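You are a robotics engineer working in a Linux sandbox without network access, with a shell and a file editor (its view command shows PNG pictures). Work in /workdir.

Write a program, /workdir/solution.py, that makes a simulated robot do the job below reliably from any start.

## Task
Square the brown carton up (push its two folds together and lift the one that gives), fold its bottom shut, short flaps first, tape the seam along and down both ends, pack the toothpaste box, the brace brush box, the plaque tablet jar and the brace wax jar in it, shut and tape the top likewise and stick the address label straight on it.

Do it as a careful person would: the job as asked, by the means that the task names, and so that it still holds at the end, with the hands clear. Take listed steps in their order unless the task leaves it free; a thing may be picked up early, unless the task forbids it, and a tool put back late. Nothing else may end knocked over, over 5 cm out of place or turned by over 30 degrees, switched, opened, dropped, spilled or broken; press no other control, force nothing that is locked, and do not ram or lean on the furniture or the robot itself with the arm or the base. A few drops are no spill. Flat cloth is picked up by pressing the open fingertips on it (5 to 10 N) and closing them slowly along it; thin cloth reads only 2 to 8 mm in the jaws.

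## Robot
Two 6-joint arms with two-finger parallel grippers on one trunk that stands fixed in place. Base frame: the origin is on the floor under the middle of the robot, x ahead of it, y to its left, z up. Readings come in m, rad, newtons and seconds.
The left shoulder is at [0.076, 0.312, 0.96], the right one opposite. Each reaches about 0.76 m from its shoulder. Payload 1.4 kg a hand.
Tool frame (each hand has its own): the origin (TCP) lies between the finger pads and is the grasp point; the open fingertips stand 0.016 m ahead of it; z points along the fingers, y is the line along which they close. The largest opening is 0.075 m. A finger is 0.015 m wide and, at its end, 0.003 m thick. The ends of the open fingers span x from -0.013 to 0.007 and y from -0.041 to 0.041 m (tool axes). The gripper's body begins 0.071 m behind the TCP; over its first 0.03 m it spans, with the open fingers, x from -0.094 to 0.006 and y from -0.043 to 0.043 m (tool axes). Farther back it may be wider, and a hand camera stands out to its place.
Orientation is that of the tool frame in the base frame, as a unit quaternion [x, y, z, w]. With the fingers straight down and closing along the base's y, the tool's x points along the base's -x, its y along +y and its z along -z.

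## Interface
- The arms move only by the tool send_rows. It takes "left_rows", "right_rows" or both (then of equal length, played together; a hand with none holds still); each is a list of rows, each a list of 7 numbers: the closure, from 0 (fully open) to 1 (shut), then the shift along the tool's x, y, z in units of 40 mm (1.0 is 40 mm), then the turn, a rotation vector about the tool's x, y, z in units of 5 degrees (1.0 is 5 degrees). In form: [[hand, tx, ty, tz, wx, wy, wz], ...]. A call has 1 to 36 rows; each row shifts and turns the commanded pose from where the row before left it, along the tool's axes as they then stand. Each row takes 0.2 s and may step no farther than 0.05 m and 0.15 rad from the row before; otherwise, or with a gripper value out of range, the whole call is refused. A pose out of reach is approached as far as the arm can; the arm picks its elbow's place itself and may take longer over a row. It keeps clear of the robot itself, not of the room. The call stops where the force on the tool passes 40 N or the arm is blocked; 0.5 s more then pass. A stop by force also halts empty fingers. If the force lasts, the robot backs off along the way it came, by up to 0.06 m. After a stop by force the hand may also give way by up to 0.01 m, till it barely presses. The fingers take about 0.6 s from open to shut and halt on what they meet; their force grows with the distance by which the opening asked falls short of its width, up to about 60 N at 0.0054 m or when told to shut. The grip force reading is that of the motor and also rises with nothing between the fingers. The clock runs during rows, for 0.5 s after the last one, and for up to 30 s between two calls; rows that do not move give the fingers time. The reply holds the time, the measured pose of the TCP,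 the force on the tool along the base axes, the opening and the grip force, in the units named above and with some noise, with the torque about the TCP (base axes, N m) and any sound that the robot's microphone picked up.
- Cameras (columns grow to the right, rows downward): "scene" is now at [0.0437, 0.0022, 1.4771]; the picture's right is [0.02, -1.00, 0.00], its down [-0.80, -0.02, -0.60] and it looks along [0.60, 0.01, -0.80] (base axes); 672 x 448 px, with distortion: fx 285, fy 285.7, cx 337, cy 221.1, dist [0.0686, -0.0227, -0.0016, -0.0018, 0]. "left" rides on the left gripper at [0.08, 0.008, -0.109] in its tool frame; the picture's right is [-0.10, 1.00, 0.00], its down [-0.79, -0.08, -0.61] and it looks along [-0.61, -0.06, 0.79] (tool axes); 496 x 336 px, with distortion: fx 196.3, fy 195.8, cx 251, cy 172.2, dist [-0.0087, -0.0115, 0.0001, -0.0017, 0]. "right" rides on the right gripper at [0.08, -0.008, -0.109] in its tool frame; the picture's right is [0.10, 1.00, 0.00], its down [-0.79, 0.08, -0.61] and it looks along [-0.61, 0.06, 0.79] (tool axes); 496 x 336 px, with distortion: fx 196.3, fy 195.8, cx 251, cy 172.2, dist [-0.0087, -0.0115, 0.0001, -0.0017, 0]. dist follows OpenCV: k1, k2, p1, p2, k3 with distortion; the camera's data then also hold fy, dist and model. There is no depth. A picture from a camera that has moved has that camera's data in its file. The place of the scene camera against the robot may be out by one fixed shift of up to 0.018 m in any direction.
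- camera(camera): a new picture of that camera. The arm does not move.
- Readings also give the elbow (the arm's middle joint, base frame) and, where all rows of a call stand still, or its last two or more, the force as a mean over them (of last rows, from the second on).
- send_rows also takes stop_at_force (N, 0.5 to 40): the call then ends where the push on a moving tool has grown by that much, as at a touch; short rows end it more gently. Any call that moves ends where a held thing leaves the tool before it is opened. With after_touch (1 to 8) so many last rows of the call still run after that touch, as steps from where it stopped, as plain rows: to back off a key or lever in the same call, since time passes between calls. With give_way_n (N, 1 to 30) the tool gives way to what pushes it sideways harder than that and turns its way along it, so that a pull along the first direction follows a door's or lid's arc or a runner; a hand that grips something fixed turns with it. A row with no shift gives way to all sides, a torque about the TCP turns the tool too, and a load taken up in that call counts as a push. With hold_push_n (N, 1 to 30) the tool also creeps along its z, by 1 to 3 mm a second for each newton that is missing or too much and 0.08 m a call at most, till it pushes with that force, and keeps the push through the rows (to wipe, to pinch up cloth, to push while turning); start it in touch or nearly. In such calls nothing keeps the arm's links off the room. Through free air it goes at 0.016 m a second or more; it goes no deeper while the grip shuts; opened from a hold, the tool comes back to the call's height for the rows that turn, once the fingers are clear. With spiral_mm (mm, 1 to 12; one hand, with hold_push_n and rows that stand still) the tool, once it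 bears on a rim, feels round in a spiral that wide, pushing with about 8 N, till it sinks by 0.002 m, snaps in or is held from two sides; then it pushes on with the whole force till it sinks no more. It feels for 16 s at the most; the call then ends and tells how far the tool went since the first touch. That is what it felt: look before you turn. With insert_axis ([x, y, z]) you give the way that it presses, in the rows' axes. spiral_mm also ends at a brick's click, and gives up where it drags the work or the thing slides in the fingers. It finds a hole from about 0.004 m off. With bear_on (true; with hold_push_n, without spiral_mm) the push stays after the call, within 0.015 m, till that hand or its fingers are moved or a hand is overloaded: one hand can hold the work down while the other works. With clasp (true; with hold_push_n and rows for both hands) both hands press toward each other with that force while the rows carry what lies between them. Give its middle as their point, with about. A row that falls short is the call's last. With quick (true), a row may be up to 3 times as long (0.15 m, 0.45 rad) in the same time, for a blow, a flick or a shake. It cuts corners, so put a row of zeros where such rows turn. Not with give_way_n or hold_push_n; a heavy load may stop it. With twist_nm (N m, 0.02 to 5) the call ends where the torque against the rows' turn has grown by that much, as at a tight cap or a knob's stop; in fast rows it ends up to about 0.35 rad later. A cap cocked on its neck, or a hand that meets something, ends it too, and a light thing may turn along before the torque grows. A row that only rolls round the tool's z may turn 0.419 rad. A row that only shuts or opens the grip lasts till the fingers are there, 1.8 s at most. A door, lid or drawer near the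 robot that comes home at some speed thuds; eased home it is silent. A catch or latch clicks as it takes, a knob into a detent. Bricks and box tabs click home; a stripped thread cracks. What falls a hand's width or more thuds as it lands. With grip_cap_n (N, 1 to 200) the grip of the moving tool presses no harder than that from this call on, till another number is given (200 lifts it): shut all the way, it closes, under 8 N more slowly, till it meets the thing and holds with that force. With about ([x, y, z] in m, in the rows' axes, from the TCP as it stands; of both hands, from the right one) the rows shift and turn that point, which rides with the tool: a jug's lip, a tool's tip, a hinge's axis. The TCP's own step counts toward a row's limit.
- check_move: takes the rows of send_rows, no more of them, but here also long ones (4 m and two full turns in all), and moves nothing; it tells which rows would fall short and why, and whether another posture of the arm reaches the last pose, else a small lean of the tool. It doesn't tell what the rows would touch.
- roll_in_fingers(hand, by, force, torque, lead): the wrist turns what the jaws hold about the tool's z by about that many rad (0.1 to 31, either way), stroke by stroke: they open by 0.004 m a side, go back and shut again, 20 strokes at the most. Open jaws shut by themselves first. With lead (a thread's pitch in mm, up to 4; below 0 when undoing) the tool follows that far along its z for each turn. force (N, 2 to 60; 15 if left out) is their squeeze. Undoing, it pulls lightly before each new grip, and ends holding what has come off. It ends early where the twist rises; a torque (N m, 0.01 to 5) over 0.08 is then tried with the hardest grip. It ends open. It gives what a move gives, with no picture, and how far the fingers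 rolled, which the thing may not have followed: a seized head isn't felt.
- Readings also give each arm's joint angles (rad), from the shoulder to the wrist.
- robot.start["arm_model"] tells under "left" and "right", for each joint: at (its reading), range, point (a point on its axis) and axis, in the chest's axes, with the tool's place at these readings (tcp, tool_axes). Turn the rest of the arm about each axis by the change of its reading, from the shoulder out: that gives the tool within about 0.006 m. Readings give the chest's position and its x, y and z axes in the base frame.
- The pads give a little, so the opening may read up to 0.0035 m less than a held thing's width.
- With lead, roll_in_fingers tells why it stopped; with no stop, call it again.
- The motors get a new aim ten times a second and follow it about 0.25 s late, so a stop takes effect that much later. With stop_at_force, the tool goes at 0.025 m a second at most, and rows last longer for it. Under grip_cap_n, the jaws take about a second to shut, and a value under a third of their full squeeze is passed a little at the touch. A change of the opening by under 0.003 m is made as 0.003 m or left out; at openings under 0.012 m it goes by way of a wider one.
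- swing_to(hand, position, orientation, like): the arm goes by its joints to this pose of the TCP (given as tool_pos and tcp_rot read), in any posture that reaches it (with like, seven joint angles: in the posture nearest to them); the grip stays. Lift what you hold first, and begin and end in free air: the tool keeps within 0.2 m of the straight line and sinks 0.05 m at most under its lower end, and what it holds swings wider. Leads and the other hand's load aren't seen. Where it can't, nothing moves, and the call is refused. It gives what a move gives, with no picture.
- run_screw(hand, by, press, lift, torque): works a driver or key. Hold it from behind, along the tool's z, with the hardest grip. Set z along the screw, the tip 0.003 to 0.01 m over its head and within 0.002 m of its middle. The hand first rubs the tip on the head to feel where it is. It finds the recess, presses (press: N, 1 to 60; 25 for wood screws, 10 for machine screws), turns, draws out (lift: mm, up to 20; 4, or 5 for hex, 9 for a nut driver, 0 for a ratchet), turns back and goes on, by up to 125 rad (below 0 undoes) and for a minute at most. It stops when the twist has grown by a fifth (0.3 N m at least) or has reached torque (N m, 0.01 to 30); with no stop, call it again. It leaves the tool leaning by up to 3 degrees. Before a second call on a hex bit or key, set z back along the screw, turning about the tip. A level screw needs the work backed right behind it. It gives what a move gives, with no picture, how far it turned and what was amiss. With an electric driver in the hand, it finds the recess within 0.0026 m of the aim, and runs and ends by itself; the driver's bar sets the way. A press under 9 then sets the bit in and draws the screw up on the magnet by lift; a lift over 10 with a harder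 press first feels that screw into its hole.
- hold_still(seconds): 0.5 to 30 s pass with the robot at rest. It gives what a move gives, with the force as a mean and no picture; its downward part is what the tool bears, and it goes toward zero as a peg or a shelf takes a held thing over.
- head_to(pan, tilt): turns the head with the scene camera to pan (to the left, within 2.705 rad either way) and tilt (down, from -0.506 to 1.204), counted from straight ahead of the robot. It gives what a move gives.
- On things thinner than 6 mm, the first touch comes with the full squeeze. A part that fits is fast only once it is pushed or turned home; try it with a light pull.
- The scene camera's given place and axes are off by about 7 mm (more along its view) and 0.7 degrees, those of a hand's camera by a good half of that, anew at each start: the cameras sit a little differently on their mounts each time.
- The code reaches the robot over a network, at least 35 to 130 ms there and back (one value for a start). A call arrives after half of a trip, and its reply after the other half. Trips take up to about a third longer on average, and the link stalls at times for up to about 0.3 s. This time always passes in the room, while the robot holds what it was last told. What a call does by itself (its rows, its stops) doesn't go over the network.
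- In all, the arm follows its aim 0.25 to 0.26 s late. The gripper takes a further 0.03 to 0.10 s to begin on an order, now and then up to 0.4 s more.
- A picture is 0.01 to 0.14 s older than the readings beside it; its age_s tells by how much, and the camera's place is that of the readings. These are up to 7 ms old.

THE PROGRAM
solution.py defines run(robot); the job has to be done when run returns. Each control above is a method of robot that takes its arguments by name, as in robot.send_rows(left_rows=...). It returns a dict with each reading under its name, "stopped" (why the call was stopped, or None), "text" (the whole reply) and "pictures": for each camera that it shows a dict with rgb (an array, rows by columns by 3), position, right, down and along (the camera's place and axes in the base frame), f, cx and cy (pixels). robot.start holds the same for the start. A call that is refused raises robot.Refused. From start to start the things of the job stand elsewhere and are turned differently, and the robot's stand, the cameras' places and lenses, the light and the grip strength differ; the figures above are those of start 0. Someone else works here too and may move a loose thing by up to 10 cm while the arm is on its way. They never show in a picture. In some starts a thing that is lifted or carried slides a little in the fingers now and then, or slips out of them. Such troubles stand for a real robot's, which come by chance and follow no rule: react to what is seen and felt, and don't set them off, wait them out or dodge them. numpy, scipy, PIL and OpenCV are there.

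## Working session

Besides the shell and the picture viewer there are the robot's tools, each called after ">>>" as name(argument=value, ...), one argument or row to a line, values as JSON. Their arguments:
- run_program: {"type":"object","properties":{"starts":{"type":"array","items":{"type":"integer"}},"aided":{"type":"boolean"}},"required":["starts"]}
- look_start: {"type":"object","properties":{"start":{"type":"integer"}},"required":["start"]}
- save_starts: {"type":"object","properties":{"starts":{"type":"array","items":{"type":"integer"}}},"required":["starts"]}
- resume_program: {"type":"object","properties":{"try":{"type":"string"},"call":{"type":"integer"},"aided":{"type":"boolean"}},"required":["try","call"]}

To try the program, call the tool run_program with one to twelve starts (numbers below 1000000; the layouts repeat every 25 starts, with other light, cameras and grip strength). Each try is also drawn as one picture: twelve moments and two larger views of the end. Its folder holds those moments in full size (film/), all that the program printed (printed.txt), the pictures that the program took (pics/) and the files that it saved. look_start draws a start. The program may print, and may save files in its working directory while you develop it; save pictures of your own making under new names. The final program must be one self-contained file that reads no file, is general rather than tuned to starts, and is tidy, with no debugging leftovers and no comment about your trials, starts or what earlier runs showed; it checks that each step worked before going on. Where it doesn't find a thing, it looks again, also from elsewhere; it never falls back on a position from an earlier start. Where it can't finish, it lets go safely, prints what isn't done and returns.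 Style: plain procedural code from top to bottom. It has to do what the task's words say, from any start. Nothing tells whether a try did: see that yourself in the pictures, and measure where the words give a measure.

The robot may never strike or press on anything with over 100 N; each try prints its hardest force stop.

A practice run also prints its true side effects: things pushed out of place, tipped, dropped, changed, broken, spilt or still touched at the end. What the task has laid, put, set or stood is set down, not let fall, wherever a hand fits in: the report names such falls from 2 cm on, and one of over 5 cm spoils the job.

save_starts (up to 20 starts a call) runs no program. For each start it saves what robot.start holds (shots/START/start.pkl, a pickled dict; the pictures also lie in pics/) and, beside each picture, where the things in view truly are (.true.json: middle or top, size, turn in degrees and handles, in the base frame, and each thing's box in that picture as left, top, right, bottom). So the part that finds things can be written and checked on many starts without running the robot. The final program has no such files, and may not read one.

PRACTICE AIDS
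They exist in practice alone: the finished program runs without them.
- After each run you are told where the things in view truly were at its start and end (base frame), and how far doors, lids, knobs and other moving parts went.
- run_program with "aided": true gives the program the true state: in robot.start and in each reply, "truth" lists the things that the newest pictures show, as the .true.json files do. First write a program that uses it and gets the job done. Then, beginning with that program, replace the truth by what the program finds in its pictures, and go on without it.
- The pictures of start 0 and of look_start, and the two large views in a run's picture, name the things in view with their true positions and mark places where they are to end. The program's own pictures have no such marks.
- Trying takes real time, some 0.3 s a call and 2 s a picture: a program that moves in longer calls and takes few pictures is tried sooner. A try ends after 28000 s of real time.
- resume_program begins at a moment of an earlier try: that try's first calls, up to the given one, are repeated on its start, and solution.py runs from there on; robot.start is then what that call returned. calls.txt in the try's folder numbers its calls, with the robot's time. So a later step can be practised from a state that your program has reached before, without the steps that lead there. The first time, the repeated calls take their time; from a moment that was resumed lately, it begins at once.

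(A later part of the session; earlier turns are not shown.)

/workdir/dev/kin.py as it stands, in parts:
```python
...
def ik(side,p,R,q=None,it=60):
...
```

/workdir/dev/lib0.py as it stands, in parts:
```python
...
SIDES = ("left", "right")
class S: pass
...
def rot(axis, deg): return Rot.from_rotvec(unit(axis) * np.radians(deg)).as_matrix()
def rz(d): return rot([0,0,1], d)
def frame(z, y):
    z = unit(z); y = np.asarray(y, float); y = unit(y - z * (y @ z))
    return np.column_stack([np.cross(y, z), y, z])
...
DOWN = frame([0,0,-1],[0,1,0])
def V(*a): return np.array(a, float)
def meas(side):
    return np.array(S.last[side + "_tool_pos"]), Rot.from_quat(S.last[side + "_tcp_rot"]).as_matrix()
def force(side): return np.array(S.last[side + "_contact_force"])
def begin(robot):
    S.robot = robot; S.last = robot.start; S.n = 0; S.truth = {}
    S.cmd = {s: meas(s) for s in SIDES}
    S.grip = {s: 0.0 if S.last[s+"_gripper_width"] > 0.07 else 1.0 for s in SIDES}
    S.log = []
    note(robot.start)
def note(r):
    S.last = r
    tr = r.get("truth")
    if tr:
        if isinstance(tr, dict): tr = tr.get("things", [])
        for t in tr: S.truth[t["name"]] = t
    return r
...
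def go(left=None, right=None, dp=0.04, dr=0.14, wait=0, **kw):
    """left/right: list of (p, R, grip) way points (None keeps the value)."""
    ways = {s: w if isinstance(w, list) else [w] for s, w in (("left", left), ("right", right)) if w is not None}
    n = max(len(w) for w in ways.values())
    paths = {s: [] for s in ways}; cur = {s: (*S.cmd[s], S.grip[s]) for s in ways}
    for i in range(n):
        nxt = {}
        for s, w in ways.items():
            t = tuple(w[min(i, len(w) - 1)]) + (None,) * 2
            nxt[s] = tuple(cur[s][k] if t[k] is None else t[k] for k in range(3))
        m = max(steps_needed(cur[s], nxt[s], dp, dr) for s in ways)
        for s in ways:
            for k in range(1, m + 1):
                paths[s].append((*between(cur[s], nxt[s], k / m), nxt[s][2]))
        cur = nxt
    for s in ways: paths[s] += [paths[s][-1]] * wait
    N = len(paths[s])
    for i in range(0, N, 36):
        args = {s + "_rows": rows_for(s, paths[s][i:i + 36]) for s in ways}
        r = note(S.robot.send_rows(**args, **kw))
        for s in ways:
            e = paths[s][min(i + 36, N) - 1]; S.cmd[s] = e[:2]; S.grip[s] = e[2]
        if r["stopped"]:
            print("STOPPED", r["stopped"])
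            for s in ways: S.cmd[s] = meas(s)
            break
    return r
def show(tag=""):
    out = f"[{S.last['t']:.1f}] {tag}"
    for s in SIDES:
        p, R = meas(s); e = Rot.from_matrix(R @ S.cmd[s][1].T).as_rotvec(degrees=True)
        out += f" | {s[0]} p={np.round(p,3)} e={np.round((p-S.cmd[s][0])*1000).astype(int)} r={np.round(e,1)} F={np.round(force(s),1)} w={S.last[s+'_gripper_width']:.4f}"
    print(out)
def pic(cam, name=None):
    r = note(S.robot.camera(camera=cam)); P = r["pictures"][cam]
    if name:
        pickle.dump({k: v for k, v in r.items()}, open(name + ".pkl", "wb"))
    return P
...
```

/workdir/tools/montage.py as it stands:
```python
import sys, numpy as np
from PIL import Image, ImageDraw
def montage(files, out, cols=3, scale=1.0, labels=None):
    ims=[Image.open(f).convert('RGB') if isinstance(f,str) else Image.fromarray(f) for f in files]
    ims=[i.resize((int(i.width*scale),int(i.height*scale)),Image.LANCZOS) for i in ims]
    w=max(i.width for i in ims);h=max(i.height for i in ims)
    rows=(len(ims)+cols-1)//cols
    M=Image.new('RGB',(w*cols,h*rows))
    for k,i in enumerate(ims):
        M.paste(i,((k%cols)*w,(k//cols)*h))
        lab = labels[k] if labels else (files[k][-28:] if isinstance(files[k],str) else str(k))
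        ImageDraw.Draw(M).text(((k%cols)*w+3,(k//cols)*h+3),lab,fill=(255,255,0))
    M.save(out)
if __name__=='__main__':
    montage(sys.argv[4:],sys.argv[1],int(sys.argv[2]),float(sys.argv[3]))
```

View /workdir/tmp/m.png

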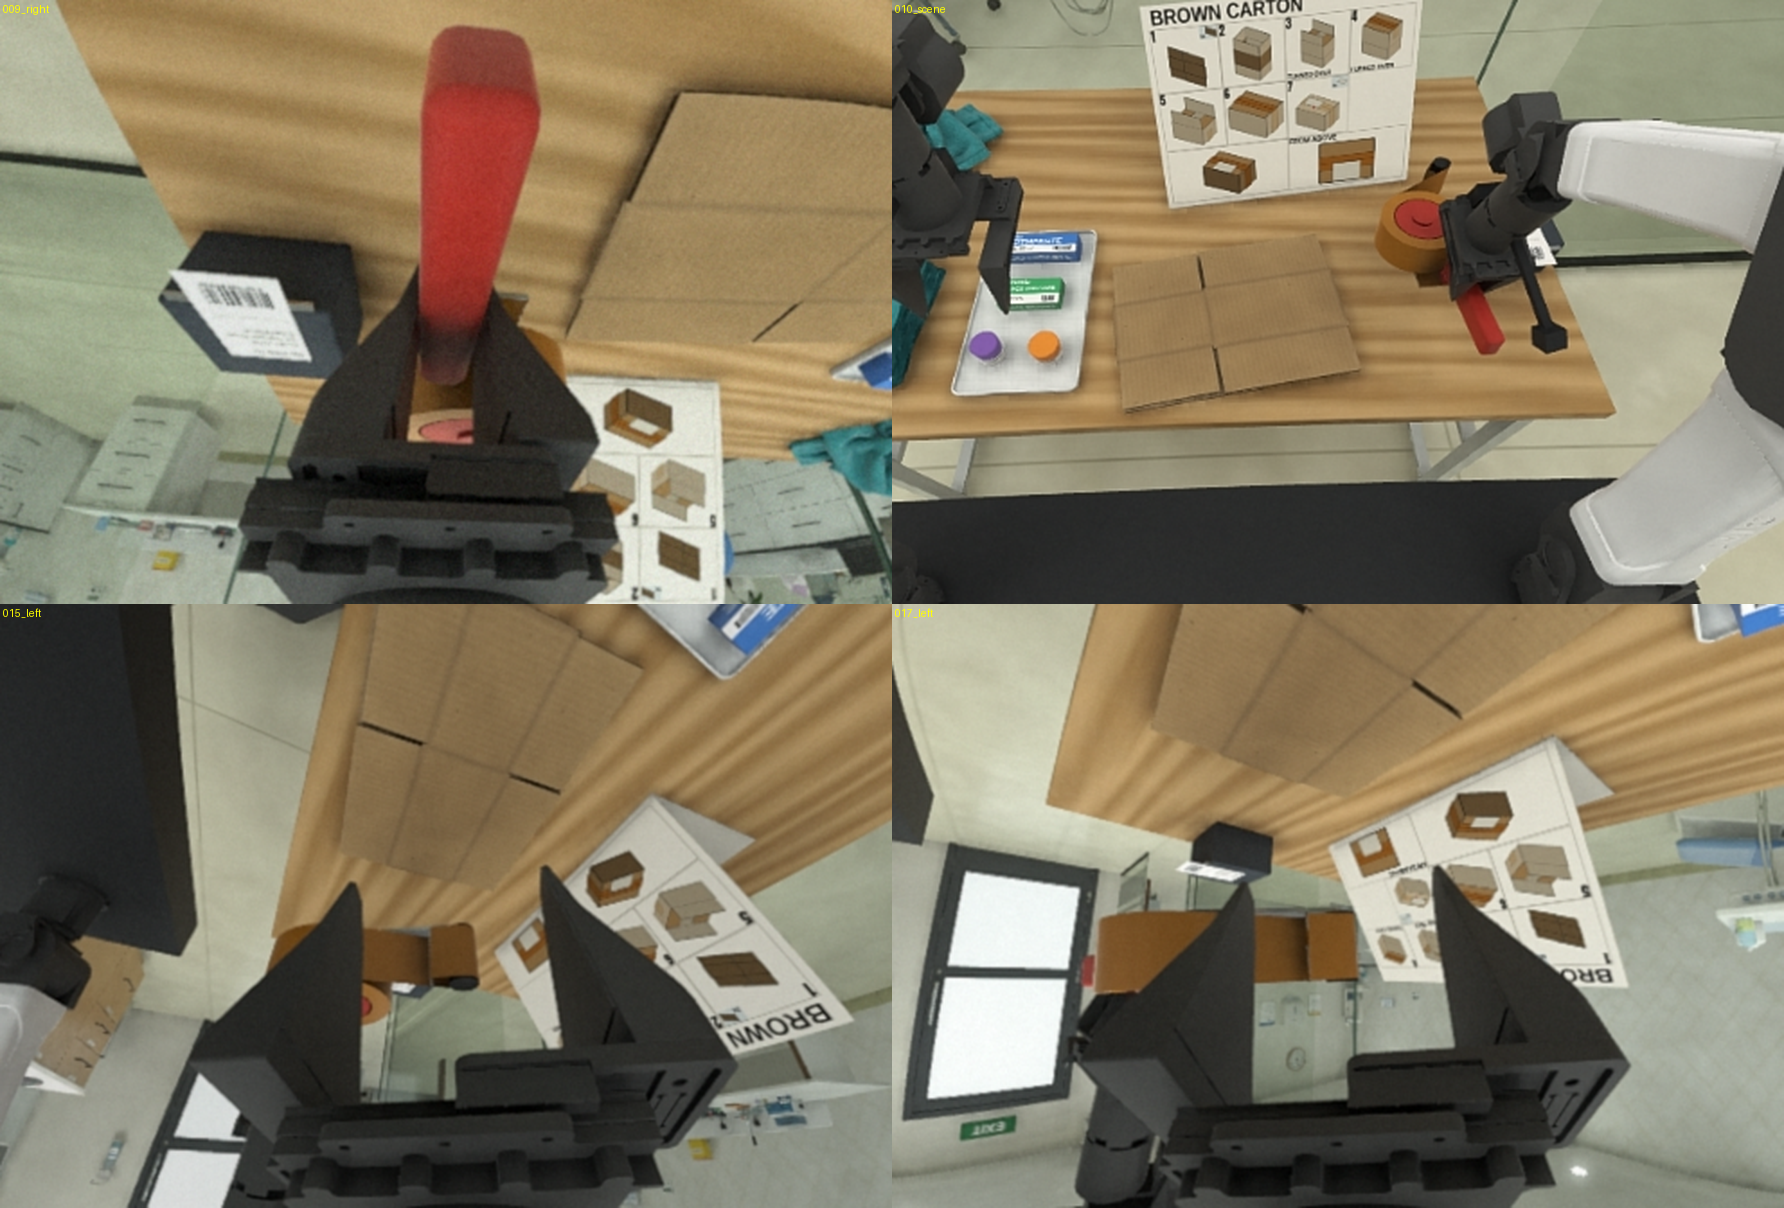

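View /workdir/runs/004_start6/film.png

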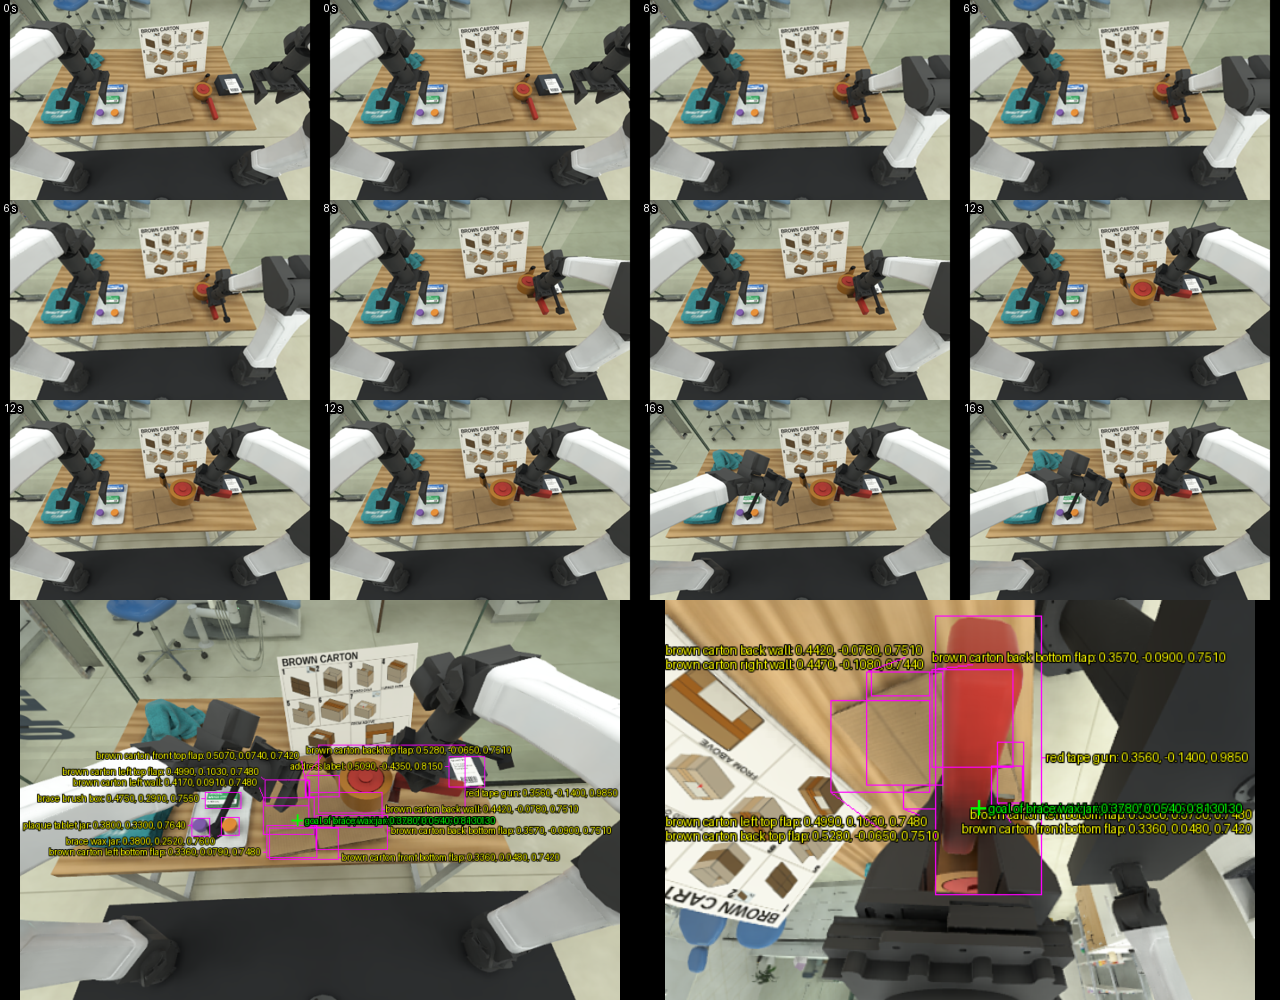

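```bash
cd /workdir; python3 - <<'E'
s=open('dev/lib0.py').read()
s+='''
def txt(r):
    print("   TXT:", " / ".join(l for l in r["text"].split("\\n") if not l.startswith(("left_","right_","chest","head","t:"))))
def peek(cam_pos, target, side, up):
    """target straight along tool z from the camera (clear of the fingers)."""
    s = 1 if side == "left" else -1
    R = frame(V(*target) - V(*cam_pos), up)
    return V(*cam_pos) - R @ V(0.08, 0.008 * s, -0.109), R
'''
open('dev/lib0.py','w').write(s)
E
cat > dev/e1.py <<'E'
def run(robot):
    begin(robot); show("start")
    g = V(0.473,-0.28,0.769); G = rz(4)
    h = g + G @ V(-0.07,-0.018,0)
    R = G @ rot([0,1,0],-20) @ DOWN
    go(right=[(h+V(0,0,0.1), R, 0.2)])
    r=go(right=[(h+V(0,0,-0.003), R, 0.2)],dp=0.02)
    r=go(right=[(None,None,1)],wait=3)
    r=go(right=[(h+V(0,0,0.12), R, 1)],dp=0.02)
    R2 = rz(70) @ R
    r=go(right=[(V(0.3,-0.15,0.85), R2, 1)]); show("e")
    tip = V(0.3,-0.15,0.84)+rz(70)@G@V(0.19,-0.02,0)
    for c,up in [(tip+V(0.0,0.0,0.15),[-1,0,0]),(tip+V(-0.03,0.0,0.13),[-1,0,0]),(tip+V(0.0,0.07,0.11),[-1,0,0])]:
        p,Rl = peek(c,tip,"left",up)
        r=go(left=[(p+V(0,0,0.04),Rl,0),(p,Rl,0)]); show("l"); txt(r); pic("left")
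    print(S.truth["red tape gun"])
E
cat dev/lib0.py dev/e1.py > solution.py
python3 - <<'E'
import sys; sys.path.insert(0,'dev')
from lib0 import *; from kin import *
np.set_printoptions(precision=3,suppress=True)
G=rz(4)
tip = V(0.3,-0.15,0.84)+rz(70)@G@V(0.19,-0.02,0)
for c,up in [(tip+V(0.0,0.0,0.15),[-1,0,0]),(tip+V(-0.03,0.0,0.13),[-1,0,0]),(tip+V(0.0,0.07,0.11),[-1,0,0])]:
  for up in ([1,0,0],[-1,0,0]):
    p,Rl = peek(c,tip,"left",up);print(up,p,tip,ik('left',p,Rl))
E
```

```text
[1, 0, 0] [ 0.364 -0.053  0.881] [0.372 0.027 0.84 ] (array([ 0.918,  1.051,  0.641,  1.45 ,  1.571, -0.653]), np.float64(5.507520641062928e-05))
[-1, 0, 0] [0.38  0.107 0.881] [0.372 0.027 0.84 ] (array([0.436, 0.368, 1.787, 0.987, 1.571, 2.007]), np.float64(4.054398206739919e-05))
[1, 0, 0] [ 0.358 -0.053  0.862] [0.372 0.027 0.84 ] (array([ 0.989,  0.839,  1.127,  1.049,  1.76 , -0.594]), np.float64(1.253976057584699e-05))
[-1, 0, 0] [0.374 0.107 0.866] [0.372 0.027 0.84 ] (array([0.494, 0.215, 2.082, 0.644, 1.678, 2.054]), np.float64(1.0599506239260268e-06))
[1, 0, 0] [ 0.364 -0.029  0.901] [0.372 0.027 0.84 ] (array([ 0.739,  0.461,  1.604,  0.671,  1.163, -0.747]), np.float64(2.227585386558136e-06))
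[-1, 0, 0] [0.38  0.106 0.815] [0.372 0.027 0.84 ] (array([0.208, 0.502, 2.14 , 0.369, 1.018, 1.816]), np.float64(4.418019604838496e-06))
```

>>> run_program(
  starts=[6],
  aided=true,
)

```text
start 6: the program ran to its end; ended at 18 s after 11 calls; force stops 0; side effects: pk gun is still touched; picture: runs/005_start6/film.png
truly, at the start (base frame, m): toothpaste box middle [0.558, 0.29, 0.759], turned -90.0 degrees; brown carton inside top [0.378, 0.054, 0.813], turned -82.0 degrees; brace brush box middle [0.475, 0.29, 0.755], turned -90.0 degrees; plaque tablet jar middle [0.38, 0.33, 0.764], turned -90.0 degrees; brace wax jar middle [0.38, 0.252, 0.76], turned -90.0 degrees; address label middle [0.509, -0.435, 0.815], turned -87.0 degrees; white goods tray middle [0.46, 0.29, 0.745], turned -90.0 degrees; brown carton left bottom flap middle [0.336, 0.079, 0.748], turned to 0.0 degrees (shut 90.0, open 0.0); brown carton left wall middle [0.417, 0.091, 0.748], turned to 2.0 degrees (shut 90.0, open 0.0); brown carton front bottom flap middle [0.336, 0.048, 0.742], turned to 0.0 degrees (shut 90.0, open 0.0); label feeder middle [0.541, -0.434, 0.777], turned -87.0 degrees; red tape gun middle [0.473, -0.28, 0.769], turned 4.0 degrees; brown carton left top flap middle [0.499, 0.103, 0.748], turned to 0.0 degrees (shut 90.0, open 0.0); brown carton front top flap middle [0.507, 0.074, 0.742], turned to 0.0 degrees (shut 90.0, open 0.0); folded teal t-shirt middle [0.444, 0.532, 0.792], turned -90.0 degrees; folded teal t-shirt middle [0.445, 0.533, 0.771], turned -89.0 degrees
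truly, at the end (base frame, m): toothpaste box middle [0.558, 0.29, 0.759], turned -90.0 degrees; brown carton inside top [0.378, 0.054, 0.813], turned -82.0 degrees; brace brush box middle [0.475, 0.29, 0.755], turned -90.0 degrees; plaque tablet jar middle [0.38, 0.33, 0.764], turned -90.0 degrees; brace wax jar middle [0.38, 0.252, 0.76], turned -90.0 degrees; address label middle [0.509, -0.435, 0.815], turned -87.0 degrees; brown carton left wall middle [0.417, 0.091, 0.748], turned to 2.0 degrees (shut 90.0, open 0.0); brown carton left bottom flap middle [0.336, 0.079, 0.748], turned to 0.0 degrees (shut 90.0, open 0.0); red tape gun middle [0.294, -0.094, 0.838], turned 74.0 degrees; brown carton front bottom flap middle [0.336, 0.048, 0.742], turned to 0.0 degrees (shut 90.0, open 0.0); brown carton right bottom flap middle [0.365, -0.119, 0.744], turned to -0.0 degrees (shut 90.0, open 0.0); brown carton left top flap middle [0.499, 0.103, 0.748], turned to 0.0 degrees (shut 90.0, open 0.0); brown carton back bottom flap middle [0.357, -0.09, 0.751], turned to 0.0 degrees (shut 90.0, open 0.0); brown carton front top flap middle [0.507, 0.074, 0.742], turned to 0.0 degrees (shut 90.0, open 0.0); brown carton right wall middle [0.447, -0.108, 0.744], turned to 2.0 degrees (shut 90.0, open 0.0); brown carton back wall middle [0.442, -0.078, 0.751], turned to 178.0 degrees (shut 90.0, open 0.0)
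truly, parts that move: brown carton left bottom flap turns from 90 (shut) to 0 (open) degrees: 0 at the start, 0 to 0 on the way, 0 at the end; brown carton left wall turns from 90 (shut) to 0 (open) degrees: 2 at the start, 2 to 2 on the way, 2 at the end; brown carton front bottom flap turns from 90 (shut) to 0 (open) degrees: 0 at the start, 0 to 0 on the way, 0 at the end; brown carton left top flap turns from 90 (shut) to 0 (open) degrees: 0 at the start, 0 to 0 on the way, 0 at the end; brown carton front top flap turns from 90 (shut) to 0 (open) degrees: 0 at the start, 0 to 0 on the way, 0 at the end; brown carton right bottom flap turns from 90 (shut) to 0 (open) degrees: -0 at the start, -0 to -0 on the way, -0 at the end; brown carton right wall turns from 90 (shut) to 0 (open) degrees: 2 at the start, 2 to 2 on the way, 2 at the end; brown carton back bottom flap turns from 90 (shut) to 0 (open) degrees: 0 at the start, 0 to 0 on the way, 0 at the end
[0.0] start | l p=[0.309 0.247 1.007] e=[0 0 0] r=[0. 0. 0.] F=[0.4 0.4 0.5] w=0.0750 | r p=[ 0.291 -0.413  1.004] e=[0 0 0] r=[0. 0. 0.] F=[-0.7 -0.1  0.4] w=0.0750
[10.2] e | l p=[0.309 0.247 1.007] e=[0 0 0] r=[0. 0. 0.] F=[ 0.  -0.3 -0.8] w=0.0750 | r p=[ 0.29  -0.162  0.843] e=[-10 -12  -7] r=[-3.1  1.9 -0.3] F=[ 1.4  1.  -4.4] w=0.0218
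[13.7] l | l p=[0.38  0.107 0.883] e=[0 0 2] r=[-0.1 -0.2 -0.2] F=[-1.5 -0.3  0.3] w=0.0750 | r p=[ 0.29  -0.162  0.842] e=[-10 -12  -7] r=[-3.2  2.  -0.5] F=[-0.8 -0.4 -4.2] w=0.0218
   TXT: left joints allow a turn about the tool's z of: [4.189, 0.0]
[15.4] l | l p=[0.375 0.107 0.868] e=[1 0 3] r=[-0.4 -0.2  0. ] F=[ 0.3 -0.5  0.7] w=0.0750 | r p=[ 0.29  -0.162  0.842] e=[-10 -12  -7] r=[-3.2  1.9 -0.3] F=[ 0.7 -0.6 -2.9] w=0.0218
   TXT: left joints allow a turn about the tool's z of: [4.189, 0.0]
[17.6] l | l p=[0.38  0.105 0.817] e=[ 1 -1  2] r=[ 0.3 -0.4  0.2] F=[-0.6  0.2  0.3] w=0.0750 | r p=[ 0.29  -0.162  0.842] e=[-10 -12  -7] r=[-3.2  1.9 -0.3] F=[ 0.3 -0.7 -4.8] w=0.0218
   TXT: left joints allow a turn about the tool's z of: [4.014, -0.175]
{'name': 'red tape gun', 'centre': [0.294, -0.094, 0.838], 'size': [0.307, 0.125, 0.058], 'yaw': 74.0, 'tilt': 4, 'foot_top_z': [0.797, 0.879], 'handles': [[0.284, -0.188, 0.845]]}
```

```bash
cd /workdir; python3 tools/last.py -k left -c 2 -s 3 --crop 100,0,400,200
```

```text
/workdir/runs/005_start6 3
```

View /workdir/tmp/m.png

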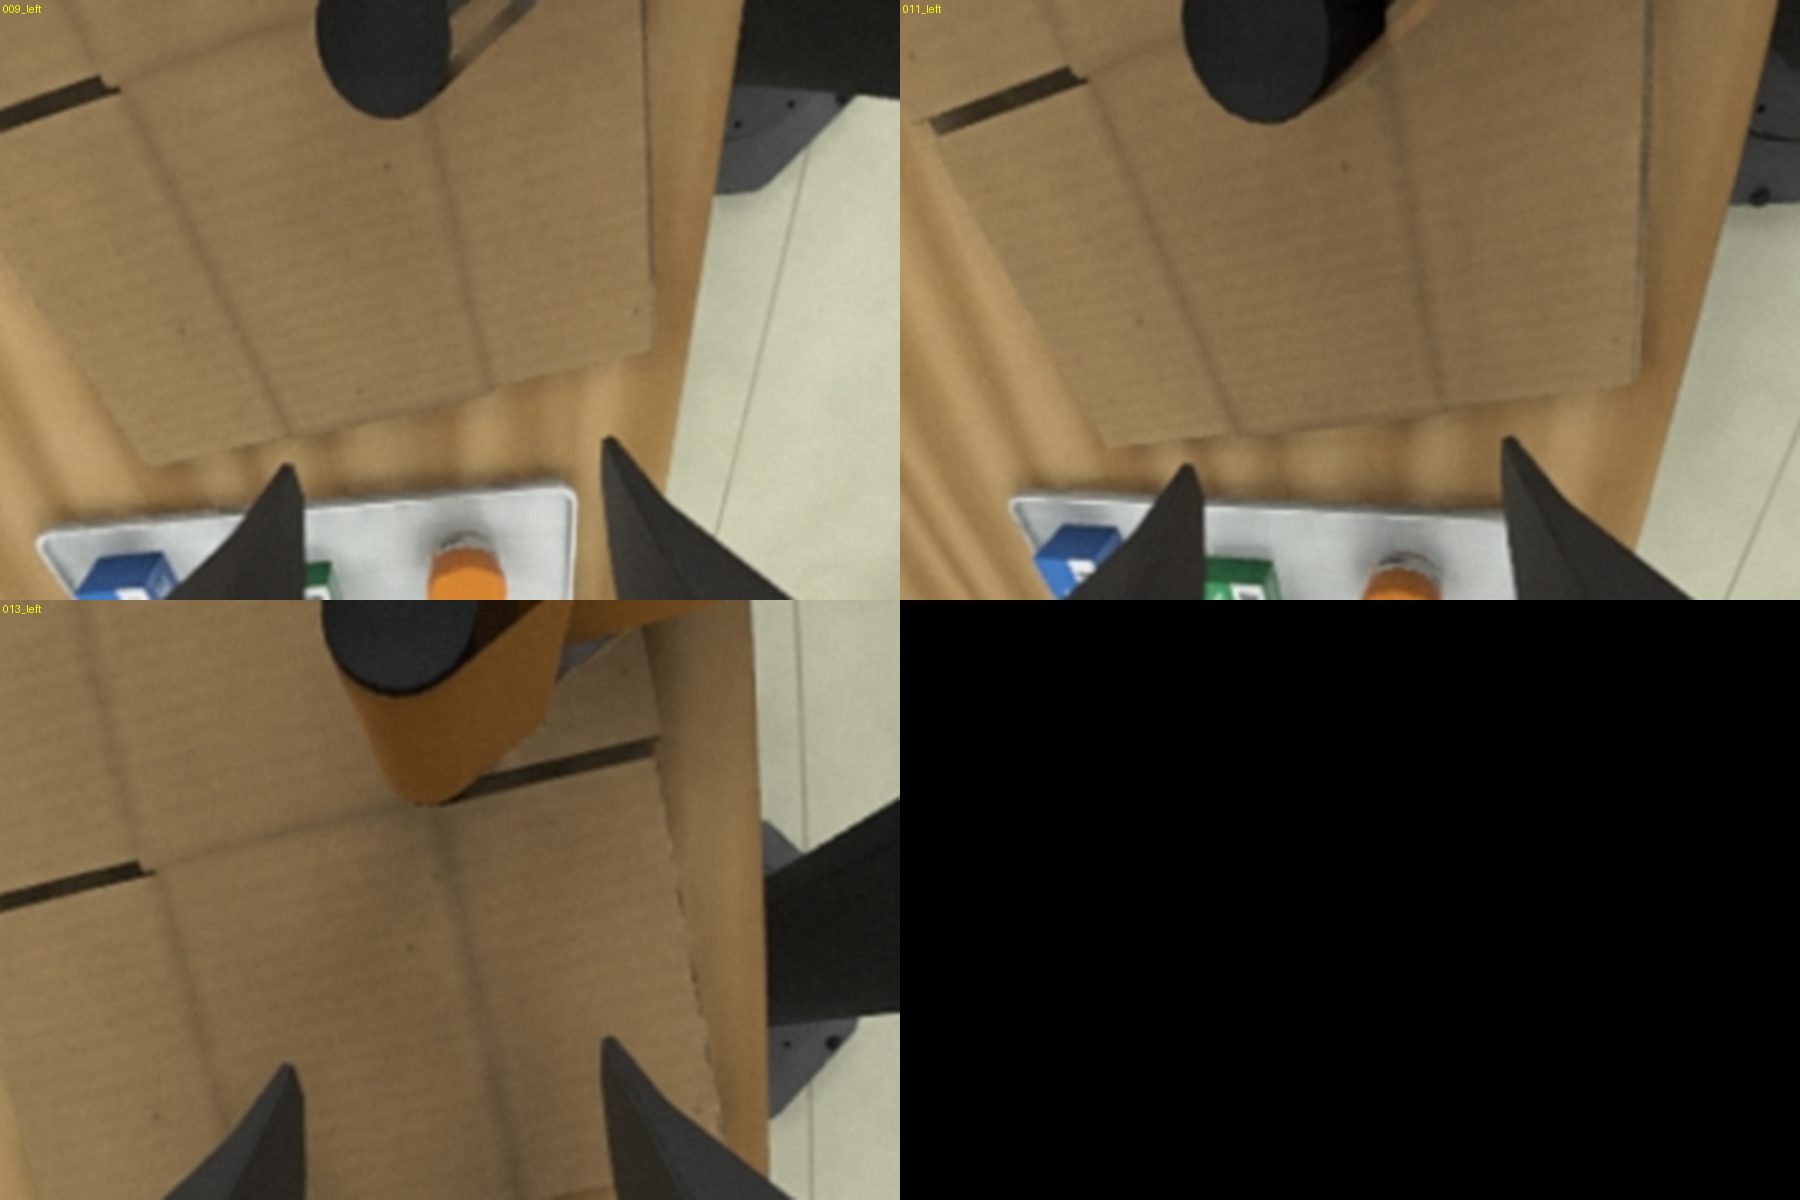

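```bash
cd /workdir; cat > dev/e1.py <<'E'
def run(robot):
    begin(robot); show("start")
    tip = V(0.36,0.0,0.83)
    go(left=[(V(0.38,0.107,0.92),None,0)])
    for c,t,up in [(tip+V(-0.01,-0.01,0.17),tip+V(-0.01,-0.05,0),[-1,0,0]),(tip+V(-0.01,-0.04,0.17),tip+V(-0.01,-0.07,0),[-1,0,0]),(tip+V(0.04,0.0,0.15),tip+V(0,-0.04,0),[-1,0,0])]:
        p,Rl = peek(c,t,"left",up)
        r=go(left=[(p+V(0,0,0.02),Rl,0),(p,Rl,0)]); show("l"); txt(r); pic("left")
    print(S.truth["red tape gun"])
E
cat dev/lib0.py dev/e1.py > solution.py
```

```text
(no output)
```

>>> resume_program(
  try="runs/005_start6",
  call=7,
  aided=true,
)

```text
start 6: the program ran to its end; ended at 18 s after 7 calls; force stops 0; side effects: pk gun is still touched; picture: runs/006_start6/film.png
truly, at the start (base frame, m): toothpaste box middle [0.558, 0.29, 0.759], turned -90.0 degrees; brown carton inside top [0.378, 0.054, 0.813], turned -82.0 degrees; brace brush box middle [0.475, 0.29, 0.755], turned -90.0 degrees; plaque tablet jar middle [0.38, 0.33, 0.764], turned -90.0 degrees; brace wax jar middle [0.38, 0.252, 0.76], turned -90.0 degrees; address label middle [0.509, -0.435, 0.815], turned -87.0 degrees; white goods tray middle [0.46, 0.29, 0.745], turned -90.0 degrees; brown carton left bottom flap middle [0.336, 0.079, 0.748], turned to 0.0 degrees (shut 90.0, open 0.0); brown carton left wall middle [0.417, 0.091, 0.748], turned to 2.0 degrees (shut 90.0, open 0.0); brown carton front bottom flap middle [0.336, 0.048, 0.742], turned to 0.0 degrees (shut 90.0, open 0.0); label feeder middle [0.541, -0.434, 0.777], turned -87.0 degrees; red tape gun middle [0.473, -0.28, 0.769], turned 4.0 degrees; brown carton left top flap middle [0.499, 0.103, 0.748],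 turned to 0.0 degrees (shut 90.0, open 0.0); brown carton front top flap middle [0.507, 0.074, 0.742], turned to 0.0 degrees (shut 90.0, open 0.0); folded teal t-shirt middle [0.444, 0.532, 0.792], turned -90.0 degrees; folded teal t-shirt middle [0.445, 0.533, 0.771], turned -89.0 degrees
truly, at the end (base frame, m): toothpaste box middle [0.558, 0.29, 0.759], turned -90.0 degrees; brown carton inside top [0.378, 0.054, 0.813], turned -82.0 degrees; brace brush box middle [0.475, 0.29, 0.755], turned -90.0 degrees; plaque tablet jar middle [0.38, 0.33, 0.764], turned -90.0 degrees; brace wax jar middle [0.38, 0.252, 0.76], turned -90.0 degrees; address label middle [0.509, -0.435, 0.815], turned -87.0 degrees; red tape gun middle [0.294, -0.094, 0.838], turned 74.0 degrees; brown carton right bottom flap middle [0.365, -0.119, 0.744], turned to -0.0 degrees (shut 90.0, open 0.0); brown carton back bottom flap middle [0.357, -0.09, 0.751], turned to 0.0 degrees (shut 90.0, open 0.0); brown carton left wall middle [0.417, 0.091, 0.748], turned to 2.0 degrees (shut 90.0, open 0.0); brown carton left bottom flap middle [0.336, 0.079, 0.748], turned to 0.0 degrees (shut 90.0, open 0.0); brown carton front bottom flap middle [0.336, 0.048, 0.742], turned to 0.0 degrees (shut 90.0, open 0.0); brown carton left top flap middle [0.499, 0.103, 0.748], turned to 0.0 degrees (shut 90.0, open 0.0); brown carton front top flap middle [0.507, 0.074, 0.742], turned to 0.0 degrees (shut 90.0, open 0.0); brown carton right wall middle [0.447, -0.108, 0.744], turned to 2.0 degrees (shut 90.0, open 0.0); brown carton back wall middle [0.442, -0.078, 0.751], turned to 178.0 degrees (shut 90.0, open 0.0)
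truly, parts that move: brown carton left bottom flap turns from 90 (shut) to 0 (open) degrees: 0 at the start, 0 to 0 on the way, 0 at the end; brown carton left wall turns from 90 (shut) to 0 (open) degrees: 2 at the start, 2 to 2 on the way, 2 at the end; brown carton front bottom flap turns from 90 (shut) to 0 (open) degrees: 0 at the start, 0 to 0 on the way, 0 at the end; brown carton left top flap turns from 90 (shut) to 0 (open) degrees: 0 at the start, 0 to 0 on the way, 0 at the end; brown carton front top flap turns from 90 (shut) to 0 (open) degrees: 0 at the start, 0 to 0 on the way, 0 at the end; brown carton right bottom flap turns from 90 (shut) to 0 (open) degrees: -0 at the start, -0 to -0 on the way, -0 at the end; brown carton right wall turns from 90 (shut) to 0 (open) degrees: 2 at the start, 2 to 2 on the way, 2 at the end; brown carton back bottom flap turns from 90 (shut) to 0 (open) degrees: 0 at the start, 0 to 0 on the way, 0 at the end
[13.8] start | l p=[0.38  0.107 0.883] e=[0 0 0] r=[0. 0. 0.] F=[-1.7  0.6 -0.4] w=0.0750 | r p=[ 0.29  -0.162  0.843] e=[0 0 0] r=[0. 0. 0.] F=[-0.1  0.1 -4.4] w=0.0218
[15.7] l | l p=[0.369 0.073 0.904] e=[11 30 29] r=[ 6.   0.2 -0.1] F=[-0.7 -0.2  0.2] w=0.0750 | r p=[ 0.29  -0.162  0.843] e=[0 0 0] r=[0. 0. 0.] F=[ 0.  -0.3 -3.8] w=0.0218
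   TXT: left hand out of reach, approached as far as the arm can: row 2 (row 2: joint 6 at its end (1 is at the shoulder); short by 0.033 m and 0.105 rad) / left joints allow a turn about the tool's z of: [4.189, 0.0]
[16.7] l | l p=[0.369 0.071 0.908] e=[11 52 29] r=[ 2.8  0.  -0.5] F=[-1.6 -0.5 -0.1] w=0.0750 | r p=[ 0.29  -0.162  0.843] e=[0 0 0] r=[0. 0. 0.] F=[-0.7 -0.4 -3.9] w=0.0218
   TXT: left hand out of reach, approached as far as the arm can: row 1 (row 1: joint 6 at its end (1 is at the shoulder); short by 0.029 m and 0.052 rad) / left joints allow a turn about the tool's z of: [4.189, 0.0]
[18.2] l | l p=[0.393 0.1   0.888] e=[12 50 33] r=[ 3.2 -0.2 -0.6] F=[-0.1 -0.5  0.7] w=0.0750 | r p=[ 0.29  -0.162  0.843] e=[0 0 0] r=[0. 0. 0.] F=[ 0.5 -0.5 -3.8] w=0.0218
   TXT: left joints allow a turn about the tool's z of: [4.014, -0.175]
{'name': 'red tape gun', 'centre': [0.294, -0.094, 0.838], 'size': [0.307, 0.125, 0.058], 'yaw': 74.0, 'tilt': 4, 'foot_top_z': [0.797, 0.879], 'handles': [[0.284, -0.188, 0.845]]}
```

```bash
cd /workdir; python3 tools/last.py -k left -c 2 -s 2.4 --crop 100,0,496,200; ls runs/006*/ runs/006*/pics; cat runs/006*/calls.txt
```

```text
/workdir/runs/006_start6 4
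runs/006_start6/:
calls.txt
film
film.png
pics
printed.txt
solution.py

runs/006_start6/pics:
010_left.json
010_left.png
013_left.json
013_left.png
015_left.json
015_left.png
017_left.json
017_left.png
1 1.8 s send_rows
2 3.7 s send_rows
3 5.5 s send_rows
4 7.6 s send_rows
5 10.2 s send_rows
6 13.7 s send_rows
7 13.8 s camera
8 14.7 s send_rows
9 15.7 s send_rows
10 15.8 s camera
11 16.7 s send_rows
12 16.9 s camera
13 18.2 s send_rows
14 18.4 s camera
```

View /workdir/tmp/m.png

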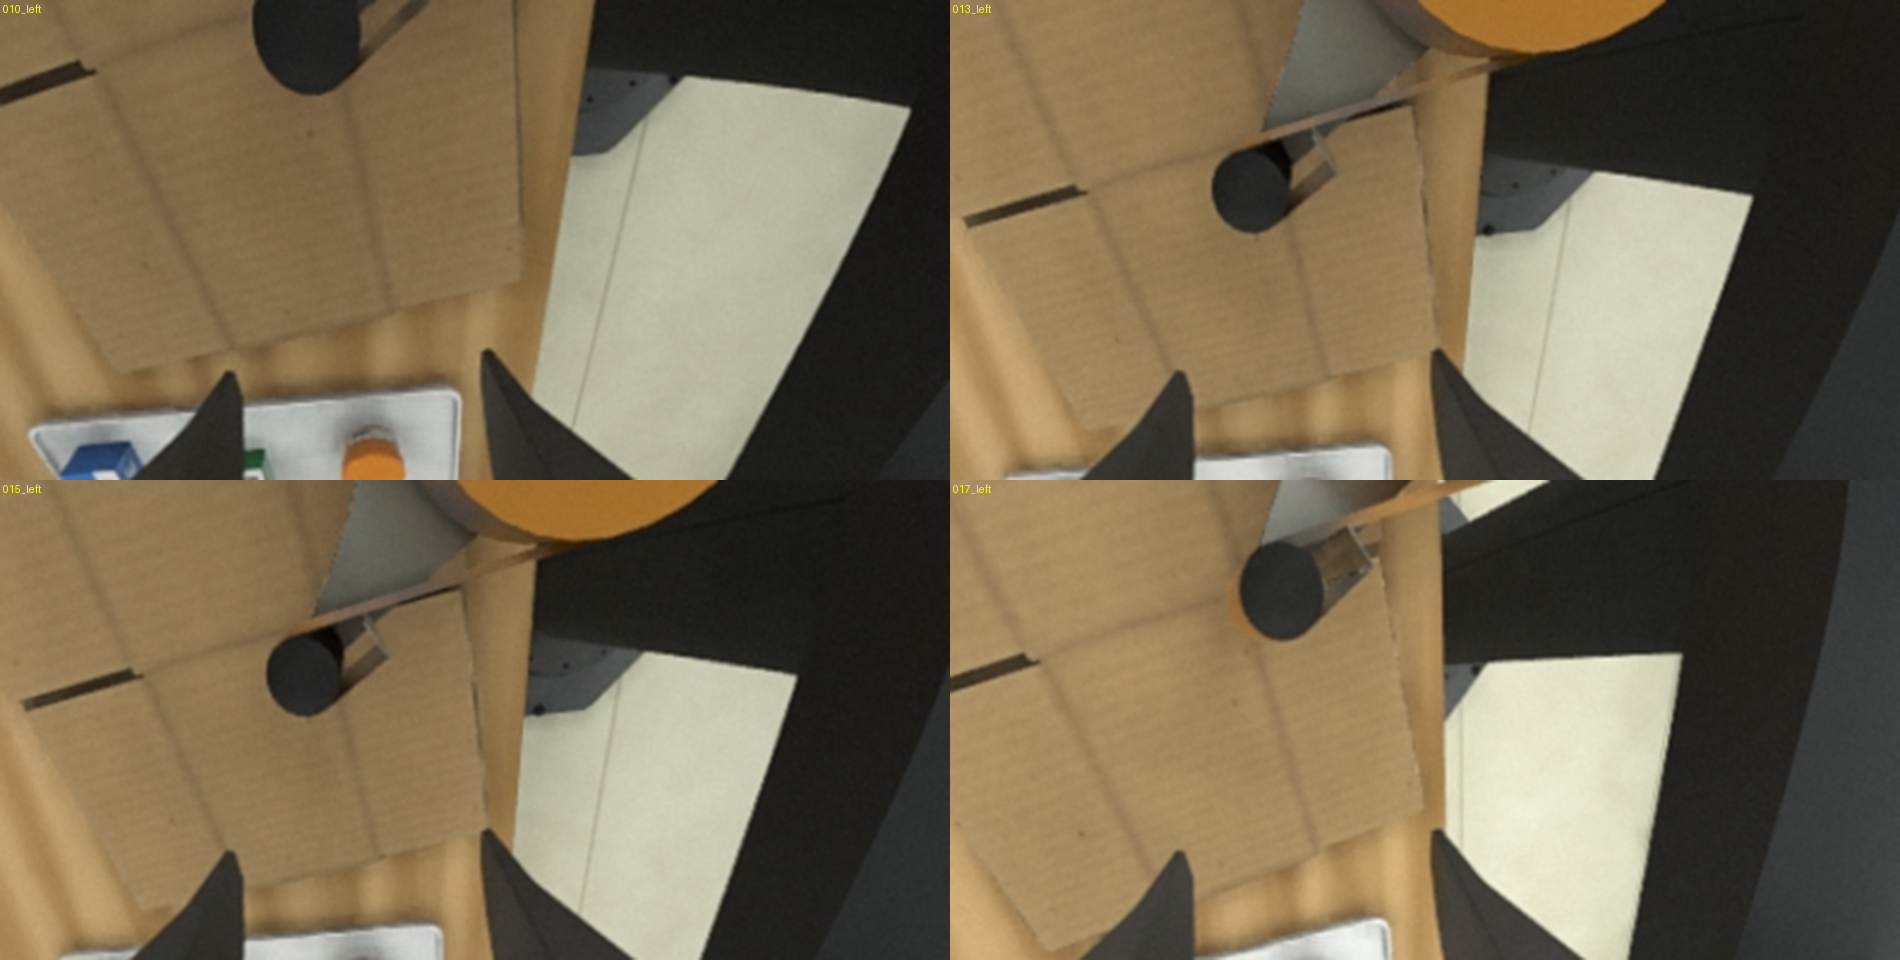

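```bash
cd /workdir
python3 - <<'E'
s=open('dev/lib0.py').read()
s=s.replace('''        if r["stopped"]:
            print("STOPPED", r["stopped"])''','''        if "out of reach" in r["text"]:
            txt(r)
            for s in ways:
                if s + " hand out of reach" in r["text"]: S.cmd[s] = meas(s)
        if r["stopped"]:
            print("STOPPED", r["stopped"]); txt(r)''')
s=s.replace('''def begin(robot):
    S.robot = robot;''','''class Counted:
    def __init__(s, r): s._r = r; s.Refused = r.Refused; s.start = r.start
    def __getattr__(s, k):
        f = getattr(s._r, k)
        def g(**kw):
            S.n += 1
            return f(**kw)
        return g
def checkpoint(name):
    d = {k: v for k, v in vars(S).items() if k not in ("robot",) and not k.startswith("__")}
    d["last"] = {k: v for k, v in d["last"].items() if k != "pictures"}
    pickle.dump(d, open(f"ck_{name}_{S.n}.pkl", "wb")); print("CHECKPOINT", name, S.n)
def restore(blob):
    import base64, zlib
    for k, v in pickle.loads(zlib.decompress(base64.b64decode(blob))).items():
        if k != "last": setattr(S, k, v)
def begin(robot):
    S.robot = Counted(robot);''')
s=s.replace('''    note(robot.start)
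''','''    note(robot.start)
    np.set_printoptions(precision=3, suppress=True, linewidth=200)
    if globals().get("BLOB"): restore(BLOB)
''')
s=s.replace('''def show(tag=""):
    out = f"[{S.last['t']:.1f}] {tag}"
    for s in SIDES:''','''def show(tag="", sides=SIDES):
    out = f"[{S.n}] {tag}"
    for s in ([sides] if isinstance(sides, str) else sides):''')
s=s.replace('''("left_","right_","chest","head","t:")''','''("left_","right_","chest","head","t:","left joints","right joints")''')
s+='''
def carton_truth(tag=""):
    tr = {t["name"][13:]: t for t in S.last.get("truth", []) if t["name"].startswith("brown carton")}
    out = " ".join(f"{''.join(w[0] for w in k.split()).upper()}={t['now']:.0f}" for k, t in sorted(tr.items()) if "now" in t)
    for k in ("", "inside"):
        if k in tr: out += f" | {k} {tr[k].get('centre', tr[k].get('top'))} yaw {tr[k].get('yaw')} tilt {tr[k].get('tilt')}"
    print("   TRUE", tag, out)
def lean(azim, tilt, roll=0):
    """fingers down, leaning so they point 'tilt' deg towards azimuth; roll about own z."""
    return rz(azim) @ rot([0,1,0], -tilt) @ DOWN @ rz(roll)
def tip(p, R, d=0.016):
    return V(*p) - R[:, 2] * d, R
'''
open('dev/lib0.py','w').write(s)
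E
cat > tools/mk.py <<'E'
import sys,glob,base64,zlib,os
# mk.py exp.py [run ckname]
os.chdir('/workdir')
src=open('dev/lib0.py').read()+'\n'
if len(sys.argv)>2:
    f=glob.glob(f'runs/{int(sys.argv[2]):03d}_*/**/ck_{sys.argv[3]}_*.pkl',recursive=True)[0]
    src+='BLOB = %r\n'%base64.b64encode(zlib.compress(open(f,'rb').read()))
    print('resume',os.path.dirname(f),f.split('_')[-1][:-4])
open('solution.py','w').write(src+open(sys.argv[1]).read())
E
cat > dev/e1.py <<'E'
def run(robot):
    begin(robot); show("start")
    c = V(0.454,0.01,0.74)
    RL = lean(-30,20); RR = lean(20,20)
    a = c+V(0,0.06,0); b = c+V(0,-0.17,0)
    go(left=(*tip(a+V(0,0,0.08),RL),1), right=(*tip(b+V(0,0,0.08),RR),1))
    for h in (0.02,0.01,0.0,-0.01):
        go(left=tip(a+V(0,0,h),RL), right=tip(b+V(0,0,h),RR),dp=0.02); show(f"h{h}")
    pic("scene"); carton_truth(); pic("right")
    d = V(-0.06,0.02,0)
    go(left=tip(a+d+V(0,0,h),RL), right=tip(b+d+V(0,0,h),RR),dp=0.01); show("drag")
    pic("scene"); carton_truth()
    go(left=tip(a+d+V(0,0,0.08),RL), right=tip(b+d+V(0,0,0.08),RR),dp=0.02); show("up")
    pic("scene"); carton_truth()
    checkpoint("a")
E
python3 tools/mk.py dev/e1.py
```

```text
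(no output)
```

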